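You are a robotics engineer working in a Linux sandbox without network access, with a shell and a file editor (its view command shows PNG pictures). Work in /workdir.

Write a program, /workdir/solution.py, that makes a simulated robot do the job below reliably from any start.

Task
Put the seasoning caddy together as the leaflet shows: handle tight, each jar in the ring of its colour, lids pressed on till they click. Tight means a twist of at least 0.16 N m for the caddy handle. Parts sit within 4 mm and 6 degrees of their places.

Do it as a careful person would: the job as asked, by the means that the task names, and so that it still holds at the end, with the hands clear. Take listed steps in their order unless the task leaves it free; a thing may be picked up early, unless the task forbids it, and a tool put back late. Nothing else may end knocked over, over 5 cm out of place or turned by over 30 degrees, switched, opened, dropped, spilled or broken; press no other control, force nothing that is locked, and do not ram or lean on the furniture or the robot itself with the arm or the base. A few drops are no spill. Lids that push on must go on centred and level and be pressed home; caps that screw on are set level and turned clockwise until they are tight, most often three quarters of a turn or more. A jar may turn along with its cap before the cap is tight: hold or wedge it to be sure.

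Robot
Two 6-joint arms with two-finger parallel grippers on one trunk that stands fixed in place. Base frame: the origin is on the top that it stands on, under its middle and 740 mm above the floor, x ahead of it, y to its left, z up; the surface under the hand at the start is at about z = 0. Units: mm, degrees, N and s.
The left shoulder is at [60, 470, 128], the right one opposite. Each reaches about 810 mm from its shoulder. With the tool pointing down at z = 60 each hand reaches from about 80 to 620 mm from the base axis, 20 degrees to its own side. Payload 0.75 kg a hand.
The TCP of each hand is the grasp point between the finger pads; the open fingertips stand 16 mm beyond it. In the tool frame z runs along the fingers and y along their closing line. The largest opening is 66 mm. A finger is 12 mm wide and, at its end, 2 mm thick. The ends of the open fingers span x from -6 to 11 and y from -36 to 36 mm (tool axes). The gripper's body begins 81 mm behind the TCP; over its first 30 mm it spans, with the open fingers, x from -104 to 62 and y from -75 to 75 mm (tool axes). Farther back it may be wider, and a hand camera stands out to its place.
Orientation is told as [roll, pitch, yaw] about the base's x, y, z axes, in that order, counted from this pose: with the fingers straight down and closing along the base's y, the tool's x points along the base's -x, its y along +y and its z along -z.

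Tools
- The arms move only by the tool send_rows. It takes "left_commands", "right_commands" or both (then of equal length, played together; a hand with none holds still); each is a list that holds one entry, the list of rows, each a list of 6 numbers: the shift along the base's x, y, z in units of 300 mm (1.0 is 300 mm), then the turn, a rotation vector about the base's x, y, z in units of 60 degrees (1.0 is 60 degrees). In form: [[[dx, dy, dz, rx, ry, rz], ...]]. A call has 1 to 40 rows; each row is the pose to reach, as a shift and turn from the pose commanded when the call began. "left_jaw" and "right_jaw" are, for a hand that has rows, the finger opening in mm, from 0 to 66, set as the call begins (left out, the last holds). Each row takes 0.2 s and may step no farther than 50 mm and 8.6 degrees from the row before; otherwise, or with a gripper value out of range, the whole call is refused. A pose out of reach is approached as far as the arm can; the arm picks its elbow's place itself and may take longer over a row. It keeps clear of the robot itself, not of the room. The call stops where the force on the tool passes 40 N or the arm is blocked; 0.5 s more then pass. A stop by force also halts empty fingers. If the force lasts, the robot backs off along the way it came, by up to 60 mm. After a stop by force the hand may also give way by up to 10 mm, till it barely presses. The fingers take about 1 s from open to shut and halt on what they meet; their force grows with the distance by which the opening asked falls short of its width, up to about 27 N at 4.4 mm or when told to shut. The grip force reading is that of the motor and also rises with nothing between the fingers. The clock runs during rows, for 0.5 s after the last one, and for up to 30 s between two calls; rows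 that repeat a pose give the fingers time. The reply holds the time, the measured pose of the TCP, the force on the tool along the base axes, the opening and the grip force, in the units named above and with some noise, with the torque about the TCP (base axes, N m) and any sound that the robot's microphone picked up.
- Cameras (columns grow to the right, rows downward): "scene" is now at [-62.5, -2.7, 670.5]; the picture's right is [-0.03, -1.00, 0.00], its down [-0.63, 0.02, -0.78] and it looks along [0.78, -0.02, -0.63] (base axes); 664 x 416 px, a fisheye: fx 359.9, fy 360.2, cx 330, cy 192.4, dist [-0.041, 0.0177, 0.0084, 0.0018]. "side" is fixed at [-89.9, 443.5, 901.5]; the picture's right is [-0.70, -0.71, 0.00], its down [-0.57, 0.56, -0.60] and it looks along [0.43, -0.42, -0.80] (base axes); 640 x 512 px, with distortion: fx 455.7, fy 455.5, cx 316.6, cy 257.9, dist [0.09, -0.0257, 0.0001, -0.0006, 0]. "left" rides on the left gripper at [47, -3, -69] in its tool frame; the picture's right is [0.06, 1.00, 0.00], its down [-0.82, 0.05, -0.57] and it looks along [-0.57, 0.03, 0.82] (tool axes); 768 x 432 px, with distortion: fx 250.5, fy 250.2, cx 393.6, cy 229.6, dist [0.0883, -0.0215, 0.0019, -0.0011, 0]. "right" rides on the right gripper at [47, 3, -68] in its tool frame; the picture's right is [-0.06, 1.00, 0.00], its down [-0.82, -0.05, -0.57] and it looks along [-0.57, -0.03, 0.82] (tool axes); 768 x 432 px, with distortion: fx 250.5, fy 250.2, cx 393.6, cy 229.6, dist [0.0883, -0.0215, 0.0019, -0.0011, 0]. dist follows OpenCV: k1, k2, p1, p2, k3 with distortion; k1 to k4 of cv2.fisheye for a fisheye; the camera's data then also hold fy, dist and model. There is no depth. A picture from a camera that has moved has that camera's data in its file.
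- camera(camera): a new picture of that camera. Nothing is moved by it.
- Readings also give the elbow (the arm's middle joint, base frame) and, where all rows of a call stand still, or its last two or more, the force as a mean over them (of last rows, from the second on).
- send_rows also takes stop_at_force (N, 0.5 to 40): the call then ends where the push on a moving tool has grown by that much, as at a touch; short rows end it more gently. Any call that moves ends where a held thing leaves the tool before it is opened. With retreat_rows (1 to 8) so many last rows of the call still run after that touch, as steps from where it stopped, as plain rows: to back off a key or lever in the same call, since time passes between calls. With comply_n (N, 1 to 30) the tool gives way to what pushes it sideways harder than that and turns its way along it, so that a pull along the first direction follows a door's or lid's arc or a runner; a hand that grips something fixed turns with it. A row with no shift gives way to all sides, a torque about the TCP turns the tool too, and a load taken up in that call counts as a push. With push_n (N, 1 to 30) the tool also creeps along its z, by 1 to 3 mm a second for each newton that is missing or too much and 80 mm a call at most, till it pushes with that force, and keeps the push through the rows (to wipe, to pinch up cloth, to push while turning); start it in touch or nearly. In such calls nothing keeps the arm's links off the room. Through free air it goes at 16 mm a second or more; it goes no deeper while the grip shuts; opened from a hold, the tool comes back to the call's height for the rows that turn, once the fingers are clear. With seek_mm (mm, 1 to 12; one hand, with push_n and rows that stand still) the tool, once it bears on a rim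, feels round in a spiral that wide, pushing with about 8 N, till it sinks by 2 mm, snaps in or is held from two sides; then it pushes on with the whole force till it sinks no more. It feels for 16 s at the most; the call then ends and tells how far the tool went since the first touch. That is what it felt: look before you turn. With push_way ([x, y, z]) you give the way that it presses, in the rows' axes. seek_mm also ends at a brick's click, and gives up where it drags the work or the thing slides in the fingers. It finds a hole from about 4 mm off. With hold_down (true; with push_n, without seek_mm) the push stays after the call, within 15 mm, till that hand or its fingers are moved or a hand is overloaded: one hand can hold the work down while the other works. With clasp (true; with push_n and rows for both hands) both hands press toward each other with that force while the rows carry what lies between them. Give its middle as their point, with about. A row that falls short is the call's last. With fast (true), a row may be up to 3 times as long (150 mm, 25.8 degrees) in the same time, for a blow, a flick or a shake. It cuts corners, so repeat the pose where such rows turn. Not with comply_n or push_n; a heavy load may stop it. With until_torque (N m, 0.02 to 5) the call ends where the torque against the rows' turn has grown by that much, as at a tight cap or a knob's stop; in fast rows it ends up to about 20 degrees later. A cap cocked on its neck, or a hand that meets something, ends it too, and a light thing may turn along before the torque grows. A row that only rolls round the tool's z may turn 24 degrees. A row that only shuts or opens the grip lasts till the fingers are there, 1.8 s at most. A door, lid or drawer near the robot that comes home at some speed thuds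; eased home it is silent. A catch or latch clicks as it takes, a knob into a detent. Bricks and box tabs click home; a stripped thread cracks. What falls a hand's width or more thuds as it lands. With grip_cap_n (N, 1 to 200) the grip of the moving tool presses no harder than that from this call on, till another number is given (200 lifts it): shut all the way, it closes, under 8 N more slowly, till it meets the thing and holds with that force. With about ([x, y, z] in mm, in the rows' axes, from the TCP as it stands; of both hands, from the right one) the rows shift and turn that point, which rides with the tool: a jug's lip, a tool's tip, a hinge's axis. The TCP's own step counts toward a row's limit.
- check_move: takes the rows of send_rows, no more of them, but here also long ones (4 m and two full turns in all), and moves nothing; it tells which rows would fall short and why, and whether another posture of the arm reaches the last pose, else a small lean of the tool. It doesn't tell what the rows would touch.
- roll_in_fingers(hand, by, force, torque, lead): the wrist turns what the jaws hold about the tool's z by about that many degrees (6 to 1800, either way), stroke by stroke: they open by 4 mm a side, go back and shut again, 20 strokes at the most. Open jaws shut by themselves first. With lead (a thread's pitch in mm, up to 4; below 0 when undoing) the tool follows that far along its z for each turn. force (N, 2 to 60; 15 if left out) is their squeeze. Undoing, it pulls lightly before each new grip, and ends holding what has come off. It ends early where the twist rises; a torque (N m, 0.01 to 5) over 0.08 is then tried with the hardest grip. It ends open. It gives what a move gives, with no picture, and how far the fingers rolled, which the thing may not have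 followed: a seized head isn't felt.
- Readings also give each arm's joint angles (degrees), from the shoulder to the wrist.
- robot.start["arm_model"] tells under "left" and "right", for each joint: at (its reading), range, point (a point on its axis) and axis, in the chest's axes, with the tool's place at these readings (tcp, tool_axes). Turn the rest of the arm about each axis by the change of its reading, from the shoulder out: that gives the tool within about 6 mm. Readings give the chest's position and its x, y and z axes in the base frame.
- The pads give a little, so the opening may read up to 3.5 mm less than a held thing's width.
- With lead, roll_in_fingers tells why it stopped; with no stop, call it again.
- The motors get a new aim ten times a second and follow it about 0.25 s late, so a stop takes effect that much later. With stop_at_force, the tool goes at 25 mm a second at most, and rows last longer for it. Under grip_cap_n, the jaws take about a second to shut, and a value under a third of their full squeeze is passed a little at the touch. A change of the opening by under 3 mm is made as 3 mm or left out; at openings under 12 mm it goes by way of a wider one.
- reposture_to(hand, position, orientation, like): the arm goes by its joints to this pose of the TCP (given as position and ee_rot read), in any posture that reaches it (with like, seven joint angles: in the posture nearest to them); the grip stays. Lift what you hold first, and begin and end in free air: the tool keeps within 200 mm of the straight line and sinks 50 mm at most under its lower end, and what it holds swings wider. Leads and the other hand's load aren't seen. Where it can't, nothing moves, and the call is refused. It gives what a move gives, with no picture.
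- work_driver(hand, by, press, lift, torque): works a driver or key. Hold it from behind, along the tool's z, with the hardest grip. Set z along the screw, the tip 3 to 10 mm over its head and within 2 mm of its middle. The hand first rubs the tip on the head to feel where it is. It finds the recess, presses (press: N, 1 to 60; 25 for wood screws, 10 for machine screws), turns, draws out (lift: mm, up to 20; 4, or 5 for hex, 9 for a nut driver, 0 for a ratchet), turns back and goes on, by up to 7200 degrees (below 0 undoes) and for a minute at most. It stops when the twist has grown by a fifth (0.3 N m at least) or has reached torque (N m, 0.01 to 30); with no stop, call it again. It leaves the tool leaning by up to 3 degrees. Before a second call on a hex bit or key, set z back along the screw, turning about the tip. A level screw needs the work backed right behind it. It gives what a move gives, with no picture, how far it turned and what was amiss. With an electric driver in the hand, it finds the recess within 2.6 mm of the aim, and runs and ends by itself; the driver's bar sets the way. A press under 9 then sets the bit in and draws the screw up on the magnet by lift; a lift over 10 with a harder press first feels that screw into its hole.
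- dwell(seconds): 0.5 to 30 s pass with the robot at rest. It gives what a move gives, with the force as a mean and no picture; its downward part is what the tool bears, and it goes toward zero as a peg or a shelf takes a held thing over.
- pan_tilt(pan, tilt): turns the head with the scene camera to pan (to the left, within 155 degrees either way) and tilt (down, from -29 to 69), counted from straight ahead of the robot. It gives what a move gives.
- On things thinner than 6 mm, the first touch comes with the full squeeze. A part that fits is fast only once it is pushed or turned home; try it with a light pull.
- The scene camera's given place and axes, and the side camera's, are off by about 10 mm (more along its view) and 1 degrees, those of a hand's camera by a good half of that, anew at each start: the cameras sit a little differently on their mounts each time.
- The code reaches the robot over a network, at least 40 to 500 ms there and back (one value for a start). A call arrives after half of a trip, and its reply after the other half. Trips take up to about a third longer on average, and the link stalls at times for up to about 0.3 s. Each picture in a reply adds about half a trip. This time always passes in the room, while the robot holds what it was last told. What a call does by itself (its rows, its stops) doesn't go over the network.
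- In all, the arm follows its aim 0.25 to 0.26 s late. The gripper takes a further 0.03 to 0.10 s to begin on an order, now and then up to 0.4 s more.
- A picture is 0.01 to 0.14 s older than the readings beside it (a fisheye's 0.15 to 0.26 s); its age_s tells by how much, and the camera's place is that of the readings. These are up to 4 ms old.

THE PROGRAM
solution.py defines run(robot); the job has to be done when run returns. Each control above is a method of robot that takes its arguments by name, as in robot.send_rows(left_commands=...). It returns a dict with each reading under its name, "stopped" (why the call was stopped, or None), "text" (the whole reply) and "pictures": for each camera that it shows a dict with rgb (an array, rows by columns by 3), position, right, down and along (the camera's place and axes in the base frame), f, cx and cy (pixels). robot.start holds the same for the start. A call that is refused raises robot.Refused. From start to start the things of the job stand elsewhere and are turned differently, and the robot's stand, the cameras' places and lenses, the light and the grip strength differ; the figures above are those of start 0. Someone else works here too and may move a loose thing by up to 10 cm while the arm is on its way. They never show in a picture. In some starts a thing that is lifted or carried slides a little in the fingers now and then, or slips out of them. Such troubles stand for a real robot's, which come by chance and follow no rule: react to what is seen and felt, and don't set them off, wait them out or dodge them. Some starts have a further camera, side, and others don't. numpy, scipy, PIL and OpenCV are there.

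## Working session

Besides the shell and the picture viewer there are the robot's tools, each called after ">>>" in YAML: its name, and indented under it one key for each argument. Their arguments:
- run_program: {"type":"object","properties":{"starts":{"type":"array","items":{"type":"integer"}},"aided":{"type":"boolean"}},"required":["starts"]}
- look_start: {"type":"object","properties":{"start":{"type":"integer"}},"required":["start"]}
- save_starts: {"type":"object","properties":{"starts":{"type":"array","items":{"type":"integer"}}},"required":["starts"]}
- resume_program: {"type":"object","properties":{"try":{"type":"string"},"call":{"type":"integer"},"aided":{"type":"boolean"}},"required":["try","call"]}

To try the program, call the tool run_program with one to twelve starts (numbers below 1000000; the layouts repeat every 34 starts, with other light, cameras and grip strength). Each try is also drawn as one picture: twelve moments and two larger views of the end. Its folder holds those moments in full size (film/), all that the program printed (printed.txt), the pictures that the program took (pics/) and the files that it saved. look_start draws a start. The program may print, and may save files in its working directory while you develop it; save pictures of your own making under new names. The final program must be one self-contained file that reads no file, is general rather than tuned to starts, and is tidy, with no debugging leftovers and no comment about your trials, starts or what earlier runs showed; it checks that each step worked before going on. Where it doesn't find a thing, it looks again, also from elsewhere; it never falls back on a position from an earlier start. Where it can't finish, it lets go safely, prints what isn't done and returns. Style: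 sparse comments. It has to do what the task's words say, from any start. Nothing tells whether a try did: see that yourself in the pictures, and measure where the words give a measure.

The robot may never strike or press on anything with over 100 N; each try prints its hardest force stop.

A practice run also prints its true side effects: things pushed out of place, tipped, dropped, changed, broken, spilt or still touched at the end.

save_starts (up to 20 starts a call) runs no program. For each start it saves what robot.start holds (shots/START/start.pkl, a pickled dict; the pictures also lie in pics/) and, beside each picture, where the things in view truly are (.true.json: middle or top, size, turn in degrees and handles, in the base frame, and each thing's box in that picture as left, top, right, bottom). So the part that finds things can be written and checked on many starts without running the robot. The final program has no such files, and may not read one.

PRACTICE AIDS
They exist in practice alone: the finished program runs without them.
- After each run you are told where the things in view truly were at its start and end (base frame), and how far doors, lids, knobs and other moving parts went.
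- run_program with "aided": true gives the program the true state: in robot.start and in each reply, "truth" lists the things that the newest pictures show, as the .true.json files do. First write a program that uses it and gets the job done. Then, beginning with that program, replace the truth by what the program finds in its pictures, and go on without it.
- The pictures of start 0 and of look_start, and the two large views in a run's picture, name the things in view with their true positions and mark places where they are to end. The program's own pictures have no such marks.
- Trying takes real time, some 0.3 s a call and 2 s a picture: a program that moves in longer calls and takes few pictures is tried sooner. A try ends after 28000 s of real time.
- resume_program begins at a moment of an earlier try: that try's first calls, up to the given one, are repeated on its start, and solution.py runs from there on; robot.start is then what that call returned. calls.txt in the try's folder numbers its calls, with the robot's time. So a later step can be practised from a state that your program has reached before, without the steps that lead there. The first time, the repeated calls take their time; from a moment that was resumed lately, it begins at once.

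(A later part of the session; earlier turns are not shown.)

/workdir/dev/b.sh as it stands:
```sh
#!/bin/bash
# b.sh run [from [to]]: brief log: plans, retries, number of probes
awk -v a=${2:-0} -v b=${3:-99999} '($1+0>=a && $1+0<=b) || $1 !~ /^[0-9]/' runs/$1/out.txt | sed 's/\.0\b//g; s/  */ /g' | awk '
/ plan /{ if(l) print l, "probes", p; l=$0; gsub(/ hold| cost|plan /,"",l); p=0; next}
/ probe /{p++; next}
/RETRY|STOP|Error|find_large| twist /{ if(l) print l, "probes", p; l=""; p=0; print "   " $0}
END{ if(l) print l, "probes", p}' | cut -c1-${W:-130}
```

>>> run_program:
  starts: [6,7,9,10,13,14,15,16]
  aided: true

```text
start 6: the program ran to its end; ended at 1303 s after 702 calls; force stops 0; side effects: none; picture: runs/029_start6/film.png
truly, at the start (base frame, mm): caddy base middle [290.0, -122.0, 31.0], turned -90.0 degrees; brass spacer middle [171.0, 280.0, 13.0], turned 150.0 degrees; brass spacer middle [503.0, 193.0, 13.0], turned -69.0 degrees; brass spacer middle [396.0, 255.0, 23.0], turned -102.0 degrees; brass spacer middle [400.0, 326.0, 13.0], turned 41.0 degrees; jar holder plate middle [325.0, 110.0, 23.0], turned -90.0 degrees; chilli flake jar middle [281.0, -277.0, 43.0], turned -166.0 degrees; seasoning spoon middle [420.0, -310.0, 65.0], turned -90.0 degrees; sugar jar middle [293.0, -379.0, 43.0], turned -67.0 degrees; seasoning spoon middle [420.0, -380.0, 65.0], turned -90.0 degrees; peanut jar middle [340.0, -456.0, 43.0], turned -90.0 degrees; seasoning spoon middle [420.0, -450.0, 65.0], turned -90.0 degrees; green chilli jar middle [171.0, -580.0, 33.0], turned 100.0 degrees; seasoning spoon middle [420.0, -520.0, 65.0], turned -90.0 degrees; caddy handle middle [517.0, 316.0, 12.0], turned 107.0 degrees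; jar lid middle [185.0, -280.0, 19.0], turned -58.0 degrees
truly, at the end (base frame, mm): caddy base middle [290.0, -122.0, 31.0], turned -90.0 degrees; brass spacer middle [211.0, -42.0, 31.0], turned 135.0 degrees; brass spacer middle [370.0, -41.0, 31.0], turned 126.0 degrees; brass spacer middle [371.0, -201.0, 31.0], turned 126.0 degrees; brass spacer middle [211.0, -203.0, 31.0], turned 22.0 degrees; jar holder plate middle [290.0, -122.0, 37.0], turned -90.0 degrees; chilli flake jar middle [248.0, -80.0, 51.0], turned 177.0 degrees; seasoning spoon middle [291.0, -196.0, 73.0], turned 0.0 degrees; sugar jar middle [247.0, -165.0, 51.0], turned -35.0 degrees; seasoning spoon middle [216.0, -123.0, 73.0], turned -91.0 degrees; peanut jar middle [333.0, -81.0, 51.0], turned -16.0 degrees; seasoning spoon middle [364.0, -122.0, 73.0], turned 95.0 degrees; green chilli jar middle [331.0, -165.0, 51.0], turned -154.0 degrees; seasoning spoon middle [291.0, -48.0, 73.0], turned -180.0 degrees; caddy handle middle [290.0, -122.0, 97.0], turned 64.0 degrees; jar lid middle [248.0, -80.0, 91.0], turned -85.0 degrees

start 7: the program ran to its end; ended at 1325 s after 701 calls; force stops 0; side effects: none; picture: runs/029_start7/film.png
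truly, at the start (base frame, mm): caddy base middle [301.0, 22.0, 31.0], turned -89.0 degrees; brass spacer middle [153.0, 376.0, 13.0], turned 31.0 degrees; brass spacer middle [462.0, 205.0, 13.0], turned 59.0 degrees; brass spacer middle [372.0, 463.0, 13.0], turned -33.0 degrees; brass spacer middle [175.0, 231.0, 8.0], turned -88.0 degrees; jar holder plate middle [325.0, 250.0, 23.0], turned -90.0 degrees; chilli flake jar middle [241.0, -249.0, 43.0], turned 60.0 degrees; seasoning spoon middle [433.0, -170.0, 65.0], turned -90.0 degrees; sugar jar middle [353.0, -234.0, 43.0], turned -90.0 degrees; seasoning spoon middle [433.0, -240.0, 65.0], turned -90.0 degrees; peanut jar middle [368.0, -314.0, 43.0], turned 79.0 degrees; seasoning spoon middle [433.0, -310.0, 65.0], turned -90.0 degrees; green chilli jar middle [518.0, -295.0, 33.0], turned -151.0 degrees; seasoning spoon middle [433.0, -380.0, 65.0], turned -90.0 degrees; caddy handle middle [475.0, 119.0, 12.0], turned 134.0 degrees; jar lid middle [270.0, -138.0, 23.0], turned 60.0 degrees
truly, at the end (base frame, mm): caddy base middle [301.0, 23.0, 31.0], turned -89.0 degrees; brass spacer middle [380.0, 105.0, 31.0], turned 18.0 degrees; brass spacer middle [383.0, -54.0, 31.0], turned 17.0 degrees; brass spacer middle [223.0, -59.0, 31.0], turned -112.0 degrees; brass spacer middle [220.0, 102.0, 31.0], turned -7.0 degrees; jar holder plate middle [301.0, 24.0, 37.0], turned -89.0 degrees; chilli flake jar middle [258.0, 66.0, 51.0], turned 45.0 degrees; seasoning spoon middle [299.0, 99.0, 73.0], turned -179.0 degrees; sugar jar middle [259.0, -19.0, 51.0], turned -163.0 degrees; seasoning spoon middle [226.0, 23.0, 73.0], turned -89.0 degrees; peanut jar middle [341.0, 65.0, 51.0], turned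 -50.0 degrees; seasoning spoon middle [375.0, 25.0, 73.0], turned 91.0 degrees; green chilli jar middle [342.0, -17.0, 51.0], turned -61.0 degrees; seasoning spoon middle [303.0, -51.0, 73.0], turned 2.0 degrees; caddy handle middle [301.0, 23.0, 97.0], turned 166.0 degrees; jar lid middle [259.0, -19.0, 91.0], turned 61.0 degrees

start 9: the program ran to its end; ended at 1173 s after 792 calls; force stops 0; side effects: none; picture: runs/029_start9/film.png
truly, at the start (base frame, mm): caddy base middle [319.0, -35.0, 31.0], turned -90.0 degrees; brass spacer middle [181.0, 339.0, 13.0], turned 167.0 degrees; brass spacer middle [505.0, 310.0, 13.0], turned 162.0 degrees; brass spacer middle [456.0, 416.0, 13.0], turned -131.0 degrees; brass spacer middle [235.0, 409.0, 13.0], turned -91.0 degrees; jar holder plate middle [325.0, 210.0, 23.0], turned -90.0 degrees; chilli flake jar middle [351.0, -187.0, 43.0], turned -168.0 degrees; seasoning spoon middle [437.0, -214.0, 65.0], turned -87.0 degrees; sugar jar middle [360.0, -282.0, 43.0], turned -87.0 degrees; seasoning spoon middle [440.0, -283.0, 65.0], turned -87.0 degrees; peanut jar middle [365.0, -364.0, 43.0], turned -87.0 degrees; seasoning spoon middle [444.0, -353.0, 65.0], turned -87.0 degrees; green chilli jar middle [491.0, -498.0, 38.0], turned 93.0 degrees; seasoning spoon middle [448.0, -423.0, 65.0], turned -87.0 degrees; caddy handle middle [118.0, 188.0, 12.0], turned 3.0 degrees; jar lid middle [136.0, -169.0, 13.0], turned -126.0 degrees
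truly, at the end (base frame, mm): caddy base middle [319.0, -35.0, 31.0], turned -91.0 degrees; brass spacer middle [398.0, -117.0, 31.0], turned 61.0 degrees; brass spacer middle [238.0, -114.0, 31.0], turned 116.0 degrees; brass spacer middle [399.0, 43.0, 31.0], turned 165.0 degrees; brass spacer middle [240.0, 45.0, 31.0], turned -153.0 degrees; jar holder plate middle [320.0, -35.0, 37.0], turned -91.0 degrees; chilli flake jar middle [277.0, 7.0, 51.0], turned 176.0 degrees; seasoning spoon middle [318.0, -110.0, 73.0], turned -1.0 degrees; sugar jar middle [278.0, -76.0, 51.0], turned -147.0 degrees; seasoning spoon middle [395.0, -36.0, 73.0], turned 89.0 degrees; peanut jar middle [363.0, 6.0, 51.0], turned -28.0 degrees; seasoning spoon middle [245.0, -34.0, 73.0], turned -91.0 degrees; green chilli jar middle [360.0, -79.0, 51.0], turned -147.0 degrees; seasoning spoon middle [320.0, 39.0, 73.0], turned 179.0 degrees; caddy handle middle [319.0, -35.0, 97.0], turned 157.0 degrees; jar lid middle [277.0, 7.0, 91.0], turned -156.0 degrees

start 10: the program ran to its end; ended at 691 s after 334 calls; force stops 0; side effects: none; picture: runs/029_start10/film.png
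truly, at the start (base frame, mm): caddy base middle [287.0, -122.0, 31.0], turned -88.0 degrees; brass spacer middle [185.0, 266.0, 13.0], turned -125.0 degrees; brass spacer middle [232.0, 330.0, 8.0], turned 179.0 degrees; brass spacer middle [499.0, 213.0, 13.0], turned -116.0 degrees; brass spacer middle [290.0, 286.0, 23.0], turned -114.0 degrees; jar holder plate middle [298.0, 121.0, 23.0], turned -68.0 degrees; chilli flake jar middle [454.0, -194.0, 33.0], turned -74.0 degrees; seasoning spoon middle [410.0, -307.0, 65.0], turned -89.0 degrees; sugar jar middle [331.0, -372.0, 43.0], turned -89.0 degrees; seasoning spoon middle [411.0, -377.0, 65.0], turned -89.0 degrees; peanut jar middle [331.0, -454.0, 43.0], turned -89.0 degrees; seasoning spoon middle [411.0, -447.0, 65.0], turned -89.0 degrees; green chilli jar middle [415.0, -596.0, 38.0], turned 81.0 degrees; seasoning spoon middle [412.0, -517.0, 65.0], turned -89.0 degrees; caddy handle middle [494.0, 16.0, 12.0], turned -4.0 degrees; jar lid middle [349.0, -276.0, 23.0], turned 152.0 degrees
truly, at the end (base frame, mm): caddy base middle [287.0, -122.0, 31.0], turned -88.0 degrees; brass spacer middle [369.0, -198.0, 31.0], turned -176.0 degrees; brass spacer middle [203.0, -45.0, 31.0], turned 36.0 degrees; brass spacer middle [363.0, -39.0, 31.0], turned 95.0 degrees; brass spacer middle [210.0, -205.0, 31.0], turned -127.0 degrees; jar holder plate middle [285.0, -121.0, 37.0], turned -88.0 degrees; chilli flake jar middle [454.0, -194.0, 33.0], turned -74.0 degrees; seasoning spoon middle [410.0, -307.0, 65.0], turned -89.0 degrees; sugar jar middle [331.0, -372.0, 43.0], turned -89.0 degrees; seasoning spoon middle [411.0, -377.0, 65.0], turned -89.0 degrees; peanut jar middle [331.0,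 -454.0, 43.0], turned -89.0 degrees; seasoning spoon middle [411.0, -447.0, 65.0], turned -89.0 degrees; green chilli jar middle [415.0, -596.0, 38.0], turned 81.0 degrees; seasoning spoon middle [412.0, -517.0, 65.0], turned -89.0 degrees; caddy handle middle [494.0, 16.0, 12.0], turned -4.0 degrees; jar lid middle [349.0, -276.0, 23.0], turned 152.0 degrees
Can't go on: no hold on the handle gets it to its place
Not done: 1 x handle
Not done: 4 x jar
Not done: 4 x lid
Not done: 4 x spoon
Not done: the handle isn't tight

start 13: the program ran to its end; ended at 1154 s after 751 calls; force stops 0; side effects: none; picture: runs/029_start13/film.png
truly, at the start (base frame, mm): caddy base middle [324.0, -57.0, 31.0], turned -96.0 degrees; brass spacer middle [164.0, 329.0, 23.0], turned 134.0 degrees; brass spacer middle [226.0, 376.0, 13.0], turned 143.0 degrees; brass spacer middle [429.0, 137.0, 23.0], turned -125.0 degrees; brass spacer middle [447.0, 88.0, 8.0], turned 30.0 degrees; jar holder plate middle [299.0, 195.0, 23.0], turned -82.0 degrees; chilli flake jar middle [141.0, -186.0, 33.0], turned 77.0 degrees; seasoning spoon middle [420.0, -260.0, 65.0], turned -90.0 degrees; sugar jar middle [340.0, -324.0, 43.0], turned -90.0 degrees; seasoning spoon middle [420.0, -330.0, 65.0], turned -90.0 degrees; peanut jar middle [340.0, -406.0, 43.0], turned -90.0 degrees; seasoning spoon middle [420.0, -400.0, 65.0], turned -90.0 degrees; green chilli jar middle [489.0, -387.0, 33.0], turned -153.0 degrees; seasoning spoon middle [420.0, -470.0, 65.0], turned -90.0 degrees; caddy handle middle [297.0, 399.0, 12.0], turned 92.0 degrees; jar lid middle [209.0, -399.0, 23.0], turned -80.0 degrees
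truly, at the end (base frame, mm): caddy base middle [323.0, -56.0, 31.0], turned -96.0 degrees; brass spacer middle [395.0, -144.0, 31.0], turned -160.0 degrees; brass spacer middle [412.0, 15.0, 31.0], turned -124.0 degrees; brass spacer middle [235.0, -128.0, 31.0], turned -173.0 degrees; brass spacer middle [252.0, 31.0, 31.0], turned -102.0 degrees; jar holder plate middle [324.0, -57.0, 37.0], turned -96.0 degrees; chilli flake jar middle [286.0, -10.0, 51.0], turned 41.0 degrees; seasoning spoon middle [251.0, -50.0, 73.0], turned -96.0 degrees; sugar jar middle [277.0, -93.0, 51.0], turned -37.0 degrees; seasoning spoon middle [398.0, -65.0, 73.0], turned 84.0 degrees; peanut jar middle [369.0, -18.0, 51.0], turned -36.0 degrees; seasoning spoon middle [315.0, -131.0, 73.0], turned -7.0 degrees; green chilli jar middle [360.0, -104.0, 51.0], turned -144.0 degrees; seasoning spoon middle [331.0, 16.0, 73.0], turned 175.0 degrees; caddy handle middle [323.0, -56.0, 97.0], turned -166.0 degrees; jar lid middle [369.0, -18.0, 91.0], turned -56.0 degrees

start 14: the program ran to its end; ended at 1096 s after 675 calls; force stops 0; side effects: none; picture: runs/029_start14/film.png
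truly, at the start (base frame, mm): caddy base middle [300.0, -30.0, 31.0], turned -90.0 degrees; brass spacer middle [136.0, 339.0, 13.0], turned 171.0 degrees; brass spacer middle [478.0, 318.0, 13.0], turned -171.0 degrees; brass spacer middle [174.0, 440.0, 13.0], turned 58.0 degrees; brass spacer middle [462.0, 118.0, 13.0], turned 88.0 degrees; jar holder plate middle [308.0, 205.0, 23.0], turned -95.0 degrees; chilli flake jar middle [361.0, -197.0, 43.0], turned -72.0 degrees; seasoning spoon middle [420.0, -210.0, 65.0], turned -90.0 degrees; sugar jar middle [340.0, -274.0, 43.0], turned -90.0 degrees; seasoning spoon middle [420.0, -280.0, 65.0], turned -90.0 degrees; peanut jar middle [292.0, -358.0, 43.0], turned 105.0 degrees; seasoning spoon middle [420.0, -350.0, 65.0], turned -90.0 degrees; green chilli jar middle [517.0, -344.0, 33.0], turned -140.0 degrees; seasoning spoon middle [420.0, -420.0, 65.0], turned -90.0 degrees; caddy handle middle [332.0, 435.0, 12.0], turned -87.0 degrees; jar lid middle [246.0, -170.0, 23.0], turned 180.0 degrees
truly, at the end (base frame, mm): caddy base middle [300.0, -29.0, 31.0], turned -90.0 degrees; brass spacer middle [379.0, 51.0, 31.0], turned -175.0 degrees; brass spacer middle [380.0, -109.0, 31.0], turned 161.0 degrees; brass spacer middle [219.0, 51.0, 31.0], turned -3.0 degrees; brass spacer middle [220.0, -109.0, 31.0], turned 58.0 degrees; jar holder plate middle [299.0, -29.0, 37.0], turned -90.0 degrees; chilli flake jar middle [256.0, 13.0, 51.0], turned -41.0 degrees; seasoning spoon middle [299.0, -102.0, 73.0], turned 1.0 degrees; sugar jar middle [258.0, -70.0, 51.0], turned -45.0 degrees; seasoning spoon middle [374.0, -28.0, 73.0], turned 90.0 degrees; peanut jar middle [341.0, 13.0, 51.0],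 turned 178.0 degrees; seasoning spoon middle [298.0, 46.0, 73.0], turned -179.0 degrees; green chilli jar middle [342.0, -70.0, 51.0], turned -125.0 degrees; seasoning spoon middle [225.0, -30.0, 73.0], turned -90.0 degrees; caddy handle middle [300.0, -29.0, 97.0], turned -65.0 degrees; jar lid middle [341.0, 13.0, 91.0], turned -179.0 degrees

start 15: the program ran to its end; ended at 671 s after 283 calls; force stops 0; side effects: none; picture: runs/029_start15/film.png
truly, at the start (base frame, mm): caddy base middle [293.0, -81.0, 31.0], turned -92.0 degrees; brass spacer middle [192.0, 283.0, 13.0], turned 63.0 degrees; brass spacer middle [203.0, 240.0, 23.0], turned 47.0 degrees; brass spacer middle [248.0, 359.0, 13.0], turned -133.0 degrees; brass spacer middle [196.0, 349.0, 13.0], turned 105.0 degrees; jar holder plate middle [325.0, 160.0, 23.0], turned -90.0 degrees; chilli flake jar middle [518.0, -391.0, 33.0], turned 69.0 degrees; seasoning spoon middle [433.0, -269.0, 65.0], turned -93.0 degrees; sugar jar middle [366.0, -325.0, 43.0], turned -18.0 degrees; seasoning spoon middle [429.0, -339.0, 65.0], turned -93.0 degrees; peanut jar middle [344.0, -410.0, 43.0], turned -93.0 degrees; seasoning spoon middle [425.0, -409.0, 65.0], turned -93.0 degrees; green chilli jar middle [316.0, -541.0, 40.0], turned -162.0 degrees; seasoning spoon middle [421.0, -479.0, 65.0], turned -93.0 degrees; caddy handle middle [493.0, 64.0, 12.0], turned 5.0 degrees; jar lid middle [480.0, -490.0, 13.0], turned 47.0 degrees
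truly, at the end (base frame, mm): caddy base middle [293.0, -80.0, 31.0], turned -91.0 degrees; brass spacer middle [215.0, 1.0, 31.0], turned 49.0 degrees; brass spacer middle [211.0, -159.0, 31.0], turned -5.0 degrees; brass spacer middle [371.0, -161.0, 31.0], turned -97.0 degrees; brass spacer middle [375.0, -2.0, 31.0], turned -19.0 degrees; jar holder plate middle [293.0, -80.0, 37.0], turned -91.0 degrees; chilli flake jar middle [518.0, -391.0, 33.0], turned 69.0 degrees; seasoning spoon middle [433.0, -269.0, 65.0], turned -93.0 degrees; sugar jar middle [366.0, -325.0, 43.0], turned -18.0 degrees; seasoning spoon middle [429.0, -339.0, 65.0], turned -93.0 degrees; peanut jar middle [344.0, -410.0, 43.0], turned -93.0 degrees; seasoning spoon middle [425.0, -409.0, 65.0], turned -93.0 degrees; green chilli jar middle [316.0, -541.0, 40.0], turned -162.0 degrees; seasoning spoon middle [421.0, -479.0, 65.0], turned -93.0 degrees; caddy handle middle [493.0, 64.0, 12.0], turned 5.0 degrees; jar lid middle [480.0, -490.0, 13.0], turned 47.0 degrees
Can't go on: no hold on the handle gets it to its place
Not done: 1 x handle
Not done: 4 x jar
Not done: 4 x lid
Not done: 4 x spoon
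Not done: the handle isn't tight

start 16: the program ran to its end; ended at 1069 s after 676 calls; force stops 0; side effects: none; picture: runs/029_start16/film.png
truly, at the start (base frame, mm): caddy base middle [263.0, -126.0, 31.0], turned -95.0 degrees; brass spacer middle [136.0, 260.0, 13.0], turned -9.0 degrees; brass spacer middle [340.0, 272.0, 23.0], turned -89.0 degrees; brass spacer middle [207.0, 334.0, 8.0], turned -10.0 degrees; brass spacer middle [481.0, 307.0, 13.0], turned -132.0 degrees; jar holder plate middle [297.0, 122.0, 23.0], turned -80.0 degrees; chilli flake jar middle [445.0, -234.0, 38.0], turned 160.0 degrees; seasoning spoon middle [420.0, -310.0, 65.0], turned -90.0 degrees; sugar jar middle [340.0, -374.0, 43.0], turned -90.0 degrees; seasoning spoon middle [420.0, -380.0, 65.0], turned -90.0 degrees; peanut jar middle [340.0, -456.0, 43.0], turned -90.0 degrees; seasoning spoon middle [420.0, -450.0, 65.0], turned -90.0 degrees; green chilli jar middle [217.0, -298.0, 43.0], turned 143.0 degrees; seasoning spoon middle [420.0, -520.0, 65.0], turned -90.0 degrees; caddy handle middle [533.0, 150.0, 12.0], turned -34.0 degrees; jar lid middle [512.0, -441.0, 13.0], turned 70.0 degrees
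truly, at the end (base frame, mm): caddy base middle [264.0, -127.0, 31.0], turned -96.0 degrees; brass spacer middle [194.0, -39.0, 31.0], turned -15.0 degrees; brass spacer middle [335.0, -215.0, 31.0], turned 141.0 degrees; brass spacer middle [353.0, -57.0, 31.0], turned 68.0 degrees; brass spacer middle [175.0, -198.0, 31.0], turned -153.0 degrees; jar holder plate middle [263.0, -126.0, 37.0], turned -96.0 degrees; chilli flake jar middle [225.0, -78.0, 51.0], turned -173.0 degrees; seasoning spoon middle [254.0, -200.0, 73.0], turned -6.0 degrees; sugar jar middle [217.0, -163.0, 51.0], turned -139.0 degrees; seasoning spoon middle [270.0, -52.0, 73.0], turned 173.0 degrees; peanut jar middle [310.0, -88.0, 51.0], turned 9.0 degrees; seasoning spoon middle [189.0, -119.0, 73.0], turned -96.0 degrees; green chilli jar middle [299.0, -171.0, 51.0], turned 122.0 degrees; seasoning spoon middle [336.0, -135.0, 73.0], turned 84.0 degrees; caddy handle middle [264.0, -127.0, 97.0], turned -116.0 degrees; jar lid middle [310.0, -88.0, 91.0], turned 78.0 degrees
```

```bash
cd /workdir && ls && wc -l src/*.py && dev/b.sh 029_start10 | tail -40
```

```text
build.py
dev
mk.py
pics
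runs
shots
solution.py
src
src_bak_023
src_bak_025
src_bak_026
start0
view
  124 src/a_geom.py
  214 src/b_arm.py
  222 src/c_view.py
  180 src/d_shapes.py
   81 src/e_rig.py
   55 src/f_room.py
  131 src/g_cell.py
  167 src/h_find.py
  256 src/i_scout.py
  309 src/j_hands.py
  180 src/k_job.py
 1919 total
96 spacer [177 270 13.8] 0.01 left 4 12.00 0.00 0.00 to [125 0 0] 0.00 False probes 1
114 spacer [125 1.6 13.1] 0.00 right 4 0.00 0.00 0.00 to [364 -194 18.2] 0.00 True probes 0
   117 RETRY the spacer is not where it was thought to be
129 spacer [177 10 13.3] 0.00 right 3 1.28 0.00 0.00 to [364 -194 18.2] 0.00 True probes 1
155 spacer [282 291 22.8] 0.01 left 17 7.06 0.00 0.00 to [204 -200 18.3] 0.00 True probes 1
181 spacer [492 219 12.1] 0.01 left 3 0.28 0.00 0.00 to [357 -33.7 18.5] 0.00 True probes 1
205 spacer [224 334 7] 90.39 left 20 12.12 0.00 0.00 to [198 -41.1 18.2] 0.00 True probes 1
231 plate [291 125 22.9] 0.00 left 50 0.29 0.00 0.00 to [281 -118 50.5] 0.00 True probes 1
   254 RETRY no hold on the handle gets it to its place
   264 RETRY no hold on the handle gets it to its place
   275 RETRY no hold on the handle gets it to its place
   286 RETRY no hold on the handle gets it to its place
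   297 RETRY no hold on the handle gets it to its place
   308 RETRY no hold on the handle gets it to its place
   319 RETRY no hold on the handle gets it to its place
   330 RETRY no hold on the handle gets it to its place
```

```bash
cd /workdir && cat src/j_hands.py
```

```text
# ---------------------------------------------------------------- taking and putting

class Grip:
    """How a kind of thing is held: a point of it lies between the pads at some depth of the fingers."""

    def __init__(self, point, depth, width, opening, pitches, frames=None, foot=((0, 0, 0),), hiding=0.0):
        self.width, self.opening, self.foot = width, opening, foot
        self.pad = np.array([3.0, 0, depth])
        holds = pose(tool_turn(0, pitches), point) @ flat(*-self.pad)
        self.holds = holds if frames is None else np.concatenate([frame @ holds for frame in frames])
        self.blind = np.resize(hiding * np.maximum(-pitches - 7.5, 0), len(self.holds))  # the cost of a foot behind the fingers
        self.turns = pose(spin(2, np.arange(0, 360, 15) if frames is None else np.zeros(1)))


STEEP, FLAT = np.arange(-30, 31, 7.5), np.r_[np.arange(-90, -37, 7.5), np.arange(37.5, 91, 7.5)]
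GRIPS = {
    SPACER: Grip((0, 0, 15), 12, 16, 36, np.r_[STEEP, FLAT], hiding=0.03),
    HANDLE: Grip((0, 0, 32), 12, 12, 46, FLAT[np.abs(FLAT) > 40], hiding=2),
    JAR: Grip((0, 0, 52), 8, 52, 66, STEEP),
    LID: Grip((0, 0, 19.5), 11.5, 17.6, 40, STEEP),
    SPOON: Grip((0, 0, 85), 8, 9, 30, STEEP, [flat(0, 0, 0, a) for a in (90, -90)], hiding=1),
    PLATE: Grip((0, 0, -3), 10, 30, 52, STEEP, [flat(*42 * side, 0, bearing(side) + a) for side in SIDES for a in (0, 180)], np.c_[PINS, np.zeros(4)]),
}
GRIPS[SPACER].turns = np.concatenate([GRIPS[SPACER].turns, pose(spin(1, 180), 26 * UP) @ GRIPS[SPACER].turns])
HOVER = 50.0


def squared_up(kind, M):
    """The pose of a round thing that leans, turned on its axis so that its y is level."""
    if kind in (PLATE, SPOON) or not 3 < lean_of(M) < 177:
        return M
    return pose(spin(2, bearing(M[:3, 2])) @ spin(1, lean_of(M)), M[:3, 3])


def next_probe(misses, play):
    """The likeliest offset of a hole, given the offsets at which it was missed."""
    spots = grid(6, 0.5)
    odds = (1 + (norm(spots) / 2) ** 2) ** -2
    for miss in misses:
        odds *= 1 - 0.9 / (1 + (norm(spots - miss) / play) ** 4)
    return spots[np.argmax(odds @ (1 / (1 + (norm(spots[:, None] - spots) / play) ** 4)))]


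class Planner(Scout):
    """Chooses arms, holds and places to set things down in between."""

    def costs(self, arm, kind, M, without, holds=None, rise=HOVER):
        """What each hold costs at each turn of a thing at this pose; infinite where it can't be had."""
        grip = GRIPS[kind]
        T = M @ grip.turns @ (grip.holds if holds is None else holds)[:, None]
        shape, T = T.shape[:2], T.reshape(-1, 4, 4)
        slack = np.minimum(arm.slack(T), arm.slack(shifted(T, rise * UP)) + 6)
        tilt, heel = 180 - lean_of(T), np.degrees(np.arcsin(np.abs(T[:, 2, 1]).clip(0, 1)))
        cost, fit = np.full(len(T), np.inf), (slack > 1) & (tilt < 61) & (heel < 30)
        if fit.any():
            T, balls = T[fit], hand_balls(grip.opening)
            room = [self.room(arm, shifted(T, z * UP), balls, without) for z in (0, 6, 22, rise)]
            own = np.min([clearance(arm, shifted(T, z * UP), balls, [Thing(kind, M)]) for z in (3, 15, 30)], 0) if kind is not PLATE else 9
            free = np.minimum(np.min(room[1:], 0), own + 4)
            cost[fit] = np.where((room[0] > -0.5) & (free > 2), 0.25 * np.maximum(8 - free, 0) ** 2, np.inf)
        cost += 0.02 * np.maximum(18 - slack, 0) ** 2 + (tilt / 20) ** 2 + (heel / 8) ** 2
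        return cost.reshape(shape)

    def take_costs(self, thing, without=()):
        M = squared_up(thing.kind, thing.pose)
        return np.array([self.costs(arm, thing.kind, M, [thing, *without]).min(1) for arm in self.arms]) + self.grudges[thing.kind]

    def put_costs(self, kind, seat, without=()):
        costs = [self.costs(arm, kind, seat.pose, without, rise=max(seat.entry + 25, 40)).min(1) for arm in self.arms]
        return np.array(costs) + GRIPS[kind].blind * bool(seat.on)

    def free_spots(self, thing, r, near, count):
        """Level places on the table or a mat with this much room around, the handiest to some points first."""
        spots = patch((110, 500), (-420, 420), 15)
        others = [other for other in self.things if other is not thing]
        under = tops(others, spots[:, None] + circle(r + 8, 5, gap=10)[:, :3])
        spots[:, 2] = np.minimum(under.max(1), MAT_TOP)
        low = np.min(gaps(others, spots[:, None] + np.vstack([circle(r + 14, 7, gap=8), circle(r / 2, 7)])[:, :3]), 1)
        cost = sum(np.maximum(norm(spots[:, :2] - point[:2]) - 400, 0) ** 2 for point in near) / 100
        cost += 4 * np.maximum(60 - gaps(others, spots + 60 * UP, 90.0), 0) + 0.05 * norm(spots - self.base.pose[:3, 3])
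        cost[(np.ptp(under, axis=1) > 0) | (low < 6) | (norm(spots - thing.middle) < 60)] = np.inf
        best = []
        while len(best) < count and np.isfinite(cost.min()):
            best.append(flat(*spots[cost.argmin()]))
            cost[norm(spots - spots[cost.argmin()]) < 50] = np.inf
        return best

    def spoon_seats(self):
        return [Seat(self.plate, flat(*hole, -WELL, bearing(hole)), WELL, 1.0) for hole in SPOON_HOLES]

    def spare_seats(self, thing, near):
        """Places where a thing can be set down for a while."""
        kind = thing.kind
        if kind is PLATE:
            return [Seat(None, thing.pose @ flat(0, 0, 0, a)) for a in (0, 90, 180, 270)] + [
                Seat(self.base, flat(0, 0, PLATE_TOP, a), 10) for a in (90, 180, 270)]
        if kind is SPOON:
            return [seat for seat in self.spoon_seats() if self.occupant(kind, seat) in (None, thing)]
        poses = self.free_spots(thing, kind.high[0], near, 5) if kind is not HANDLE else []
        if kind is HANDLE or kind is SPACER and abs(thing.pose[2, 2]) < 0.7:
            poses += [spot @ laid(kind, a) for spot in self.free_spots(thing, kind.middle[2], near, 3) for a in range(0, 360, 45)]
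        return [Seat(None, M) for M in poses]

    def plan(self, thing, seat):
        """The thing to move, the arm and hold for it, and where it goes: to its seat, or down for a better hold."""
        takes, puts = self.take_costs(thing), self.put_costs(thing.kind, seat, [thing])
        best = ((takes + puts).min(), takes + puts, seat)
        if 12 + takes.min() + puts.min() < best[0]:
            near = [self.arms[costs.min(1).argmin()].shoulder for costs in (takes, puts)]
            for spare in self.spare_seats(thing, near):
                between = self.put_costs(thing.kind, spare, [thing])
                cost = 12 + (takes + between).min() + min((between + puts).min(), 100 + between.min())
                if cost < best[0]:
                    best = (cost, takes + between, spare)
        if best[0] > 60 and thing.kind is not PLATE:
            thing, best = self.make_room(thing, puts) or (thing, best)
        if not np.isfinite(best[0]):
            raise Retry("no hold on the " + thing.name + " gets it to its place", thing)
        side, hold = np.unravel_index(best[1].argmin(), best[1].shape)
        dbg('plan', thing.name, thing.middle, lean_of(thing.pose), self.arms[side].side, 'hold', hold, 'cost', best[0], takes.min(), puts.min(), 'to', best[2].pose[:3, 3], lean_of(best[2].pose), best[2] is seat)  #DBG
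        return thing, side, hold, best[2]

    def make_room(self, thing, puts):
        """A neighbour that is in the way of a good hold on a thing, and a plan to set it aside."""
        def worth(takes):
            return min((takes + puts).min(), 40 + takes.min(), 999)

        now = worth(self.take_costs(thing))
        others = [other for other in self.all_of(SPACER, HANDLE, JAR, LID) if other is not thing and not other.done]
        for other in sorted(others, key=lambda other: norm(other.middle - thing.middle))[:3]:
            if worth(self.take_costs(thing, [other])) < now - 20:
                takes = self.take_costs(other)
                options = [(takes + self.put_costs(other.kind, spare, [other]), spare) for spare in self.spare_seats(other, [other.middle])
                           if norm(spare.pose[:3, 3] - thing.middle) > 110]
                best = min(((costs.min(), costs, spare) for costs, spare in options), key=lambda option: option[0], default=(np.inf,))
                if np.isfinite(best[0]):
                    return other, best

    def best_turn(self, arm, kind, M, hold, without, rise=HOVER):
        turns = GRIPS[kind].turns
        cost = self.costs(arm, kind, M, without, hold[None], rise)[0] + np.abs(arm.joints(M @ turns @ hold)[:, 5] - arm.q[5]) / 120
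        if not np.isfinite(cost.min()):
            raise Retry("no free hold on the " + kind.name)
        return turns[cost.argmin()]


class Hands(Planner):
    """Takes things and puts them on their seats, guided by the hand's camera."""

    def spot(self, thing, view):
        """Corrects the pose of a thing from a close view."""
        for other in self.all_of(JAR, LID, HANDLE, SPOON):
            if other is not thing and (thing.kind is PLATE or norm(other.middle - view.pose[:3, 3]) < norm(thing.middle - view.pose[:3, 3]) - 30):
                view.hide_thing(other.kind, other.pose)
        least, score = 0.12 if thing.kind is SPOON else 0.25, -1
        free = np.r_[np.ones(5), 0.01 if thing.kind is SPOON else 1]  # seen edge-on, a spoon doesn't show its turn
        if thing.seat and thing.seat.on:
            score, M = examine(thing.kind, [thing.pose], [view], 1, free * (0.8 if thing.kind is JAR else 2))
        if score < 1.4 * least:
            score, M = examine(thing.kind, [thing.pose], [view], 4 if thing.kind is SPOON else 10, free * 3, 5)
        dbg('  spot', thing.name, score, apart(M, thing.pose), versus(thing.kind, M))  #DBG
        show(view, 'spot', (thing.kind.shape, M))  #DBG
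        if score < least:
            raise Retry("the " + thing.name + " is not where it was thought to be", thing)
        thing.pose = M

    def reach_for(self, arm, thing, hold):
        """Brings the open fingers around a thing; gives the pose that the hand is to have."""
        kind, grip = thing.kind, GRIPS[thing.kind]
        thing.pose = squared_up(kind, thing.pose)
        thing.pose = thing.pose @ self.best_turn(arm, kind, thing.pose, hold, [thing])
        self.travel(arm, shifted(thing.pose @ hold, HOVER * UP), grip.opening)
        self.spot(thing, self.shoot(arm))
        T = thing.pose @ hold
        arm.follow(np.array([shifted(T, z * UP) for z in (36, 24, 14)]))
        arm.arrive(shifted(T, 3.5 * UP), [grip.pad], 1.3, 3, 0.6)
        arm.sink_to(T)
        return T

    @staticmethod
    def shut(arm, thing, width):
        arm.set_jaw(0)
        if abs(arm.width + 1.5 - width) > 4.5:
            raise Retry("the fingers missed the " + thing.name, thing)

    def take(self, arm, thing, hold):
        T, pad = self.reach_for(arm, thing, hold), flat(*GRIPS[thing.kind].pad)
        self.shut(arm, thing, GRIPS[thing.kind].width)
        dbg('  closed', arm.width, twist(inverse(T) @ arm.tool))  #DBG
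        stray = twist(inverse(arm.tool @ pad) @ T @ pad) * [1, 0, 1, 0, 1, 0]
        thing.seat = None
        arm.load, arm.grip = thing, pad @ untwist(stray) @ inverse(hold @ pad)
        arm.rise(HOVER)
        self.feel_load(arm)

    @staticmethod
    def feel_load(arm):
        thing = arm.load
        if arm.width < GRIPS[thing.kind].width - 6:
            arm.load = None
            raise Retry("the " + thing.name + " has slipped out of the fingers", thing)

    def check_load(self, arm, view, doubt):
        """Measures how the load sits in the fingers. In doubt, it may have slid or tipped by much."""
        self.feel_load(arm)
        kind, tool = arm.load.kind, arm.tool
        frame, M = tool @ flat(*GRIPS[kind].pad), tool @ arm.grip
        heels = np.arange(-8, 9, 4) if kind in (JAR, LID) else np.zeros(1)
        tips = frame @ pose((spin(0, heels)[:, None] @ spin(1, np.arange(-16, 17, 2))).reshape(-1, 3, 3)) @ inverse(frame) @ M
        if kind is SPOON:
            shown = stick_alone(view, M)
            guesses = peaks(kind.held, tips, [shown], np.outer(np.arange(-3, 3.1, 0.5), tool[:3, 1]), 1.2, 1)
            spread, lead = [0.7, 1, 0.7, 2, 3, 1], 1.0
        else:
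            shown = view
            guesses = peaks(kind.held, tips, [shown], grid(12, 1) @ tool[:3, [0, 2, 1]].T, 2.0, 10)
            spread, lead = [2, 0.7, 2, 1.5, 4, 3], 1.25 if doubt else 1.5
        fits = [Fit(kind.held, M, [shown], [1, 0.7, 1, 1, 2, 3], (4, 3, 2, 1.5), frame),
                max((Fit(kind.held, guess, [shown], spread, (4, 3, 2, 1.5), frame) for _, guess in guesses), key=lambda fit: fit.support)]
        found = fits[int(fits[1].support > lead * fits[0].support)].pose
        dbg('  load', arm.width, *[x for fit in fits for x in (fit.share, fit.count, twist(inverse(frame) @ fit.pose @ inverse(M) @ frame))], 'alt' * (found is not fits[0].pose), versus(kind, found))  #DBG
        show(view, 'load', (kind.held, found))  #DBG
        arm.grip = inverse(tool) @ found
        view.hide_thing(kind, found)

    def check_caddy(self, view):
        """Corrects the pose of the caddy from a close view."""
        shown, shape = self.caddy()
        moved = search(shape, [shown.pose @ flat(0, 0, 0, a) for a in range(-6, 7, 2)], [view], grid(8, 1), 1.2)[1]
        fits = [Fit(shape, M, [view], [2, 2, 0.7, 0.15, 0.15, 0.7], (4, 3, 2, 1.5)) for M in (shown.pose, moved)]
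        fit = fits[int(fits[1].share > fits[0].share + 0.12)]
        dbg('  caddy', *[x for fit in fits for x in (fit.share, fit.count, apart(fit.pose, shown.pose))], versus(shown.kind, fit.pose))  #DBG
        show(view, 'caddy', (shape, fit.pose))  #DBG
        if fit.count > 40 and fit.share < 0.3:
            raise Retry("the caddy is not where it was", self.base)
        if fit.count > 40:
            self.move_caddy(levelled(fit.pose) @ inverse(shown.pose) @ self.base.pose)

    def line_up(self, arm, seat, turned, doubt):
        """Holds the load over its seat and measures both; tells by how far the aim had to be mended."""
        thing = arm.load
        self.travel(arm, shifted(seat.pose @ turned @ inverse(arm.grip), (seat.entry + 22) * UP))
        view, before = self.shoot(arm), inverse(seat.pose) @ arm.tool @ arm.grip
        self.check_load(arm, view, doubt)
        if seat.on and thing is not self.plate:
            self.check_caddy(view)
        return norm(apart(inverse(seat.pose) @ arm.tool @ arm.grip, before)[:2])

    def put(self, arm, seat):
        """Feels for the seat with the load, and looks anew after every few misses."""
        thing, misses, arm.clicked = arm.load, [], False
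        turned = self.best_turn(arm, thing.kind, seat.pose, inverse(arm.grip), [thing], seat.entry + 25)
        for attempt in range(14):
            if attempt in (0, 2, 6, 10) and self.line_up(arm, seat, turned, attempt > 0) > 1.2:
                misses = []
            T, foot = seat.pose @ turned @ inverse(arm.grip), carry(arm.grip @ inverse(turned), GRIPS[thing.kind].foot)
            aim = shifted(T, next_probe(misses, seat.play))
            arm.arrive(shifted(aim, (seat.entry + 4) * UP), foot, 0.6 * seat.play if seat.on else 3.0)
            touch = self.lower(arm, aim, seat.entry, 3.5 if thing.kind is JAR else 5.5)
            miss = np.mean(carry(touch, foot) - carry(T, foot), 0)
            dbg('   probe', aim[:2, 3] - T[:2, 3], miss - seat.entry * UP)  #DBG
            home = miss[2] < max(seat.entry - (10 if thing.kind is SPACER else 20), 3.5)
            if not seat.on or (self.press(arm, home) if thing.kind is LID else home):
                return self.let_go(arm, seat, turned)
            misses.append(miss * [1, 1, 0])
            arm.rise(seat.entry + 8 - miss[2], learn=0.0)
            if thing.kind is SPOON and 1.5 < abs(miss[2] - seat.entry) < 10:
                arm.grip = arm.grip @ flat(0, 0, seat.entry - miss[2])
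        raise Retry("the " + thing.name + " doesn't go into its place", self.base)

    @staticmethod
    def lower(arm, home, entry, push):
        """Lowers the hand step by step, gently at the entry and at home, till the load bears; gives the pose of the first touch."""
        high, idle, poses = entry + 4, arm.force[2], []
        lead = arm.tool[:3, 3] - home[:3, 3] - high * UP
        while high > -10:
            high -= 3.5 if high > entry - 5 else np.clip(high - 2, 3.5, 9)
            arm.sink_to(shifted(home, high * UP))
            now, lag = arm.tool[2, 3] - home[2, 3], arm.tool[:3, 3] - home[:3, 3] - high * UP - lead
            poses.append(arm.tool)
            dbg('    sink', high, now, arm.force - idle * UP, (arm.tool - home)[:2, 3])  #DBG
            if arm.force[2] - idle > (push if now > 2 else 3.5) or lag[2] > (7 if now > 2 else 4) or norm(lag[:2]) > 6:
                break
        return next(T for T in poses if T[2, 3] < poses[-1][2, 3] + 1)

    @staticmethod
    def press(arm, home):
        """Presses ever harder on what is nearly home; tells whether it has clicked in."""
        for _ in range(14 * home):
            if arm.clicked or norm(arm.force) > 34 or arm.push(2.5)["stopped"]:
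                break
            dbg('    press', arm.tool[:3, 3], arm.force, 'snap' * arm.clicked)  #DBG
        return arm.clicked

    def let_go(self, arm, seat, turned):
        thing, arm.load = arm.load, None
        thing.seat, thing.pose = seat, seat.pose @ turned
        if thing.kind is LID and seat.on:
            seat.thing, thing.done = thing, True
        arm.relax()
        arm.set_jaw(GRIPS[thing.kind].opening)
        arm.rise(HOVER)
        if thing.kind is SPOON:
            M = self.look_on(seat, SPOON, self.look(thing.middle + 40 * UP, 170, 25 * seat.pose[:2, 0], [arm]))
            if M is None:
                raise Retry("the spoon doesn't show in its hole", thing)
            thing.pose = M
        elif not thing.done:
            self.spot(thing, self.shoot(arm))
```

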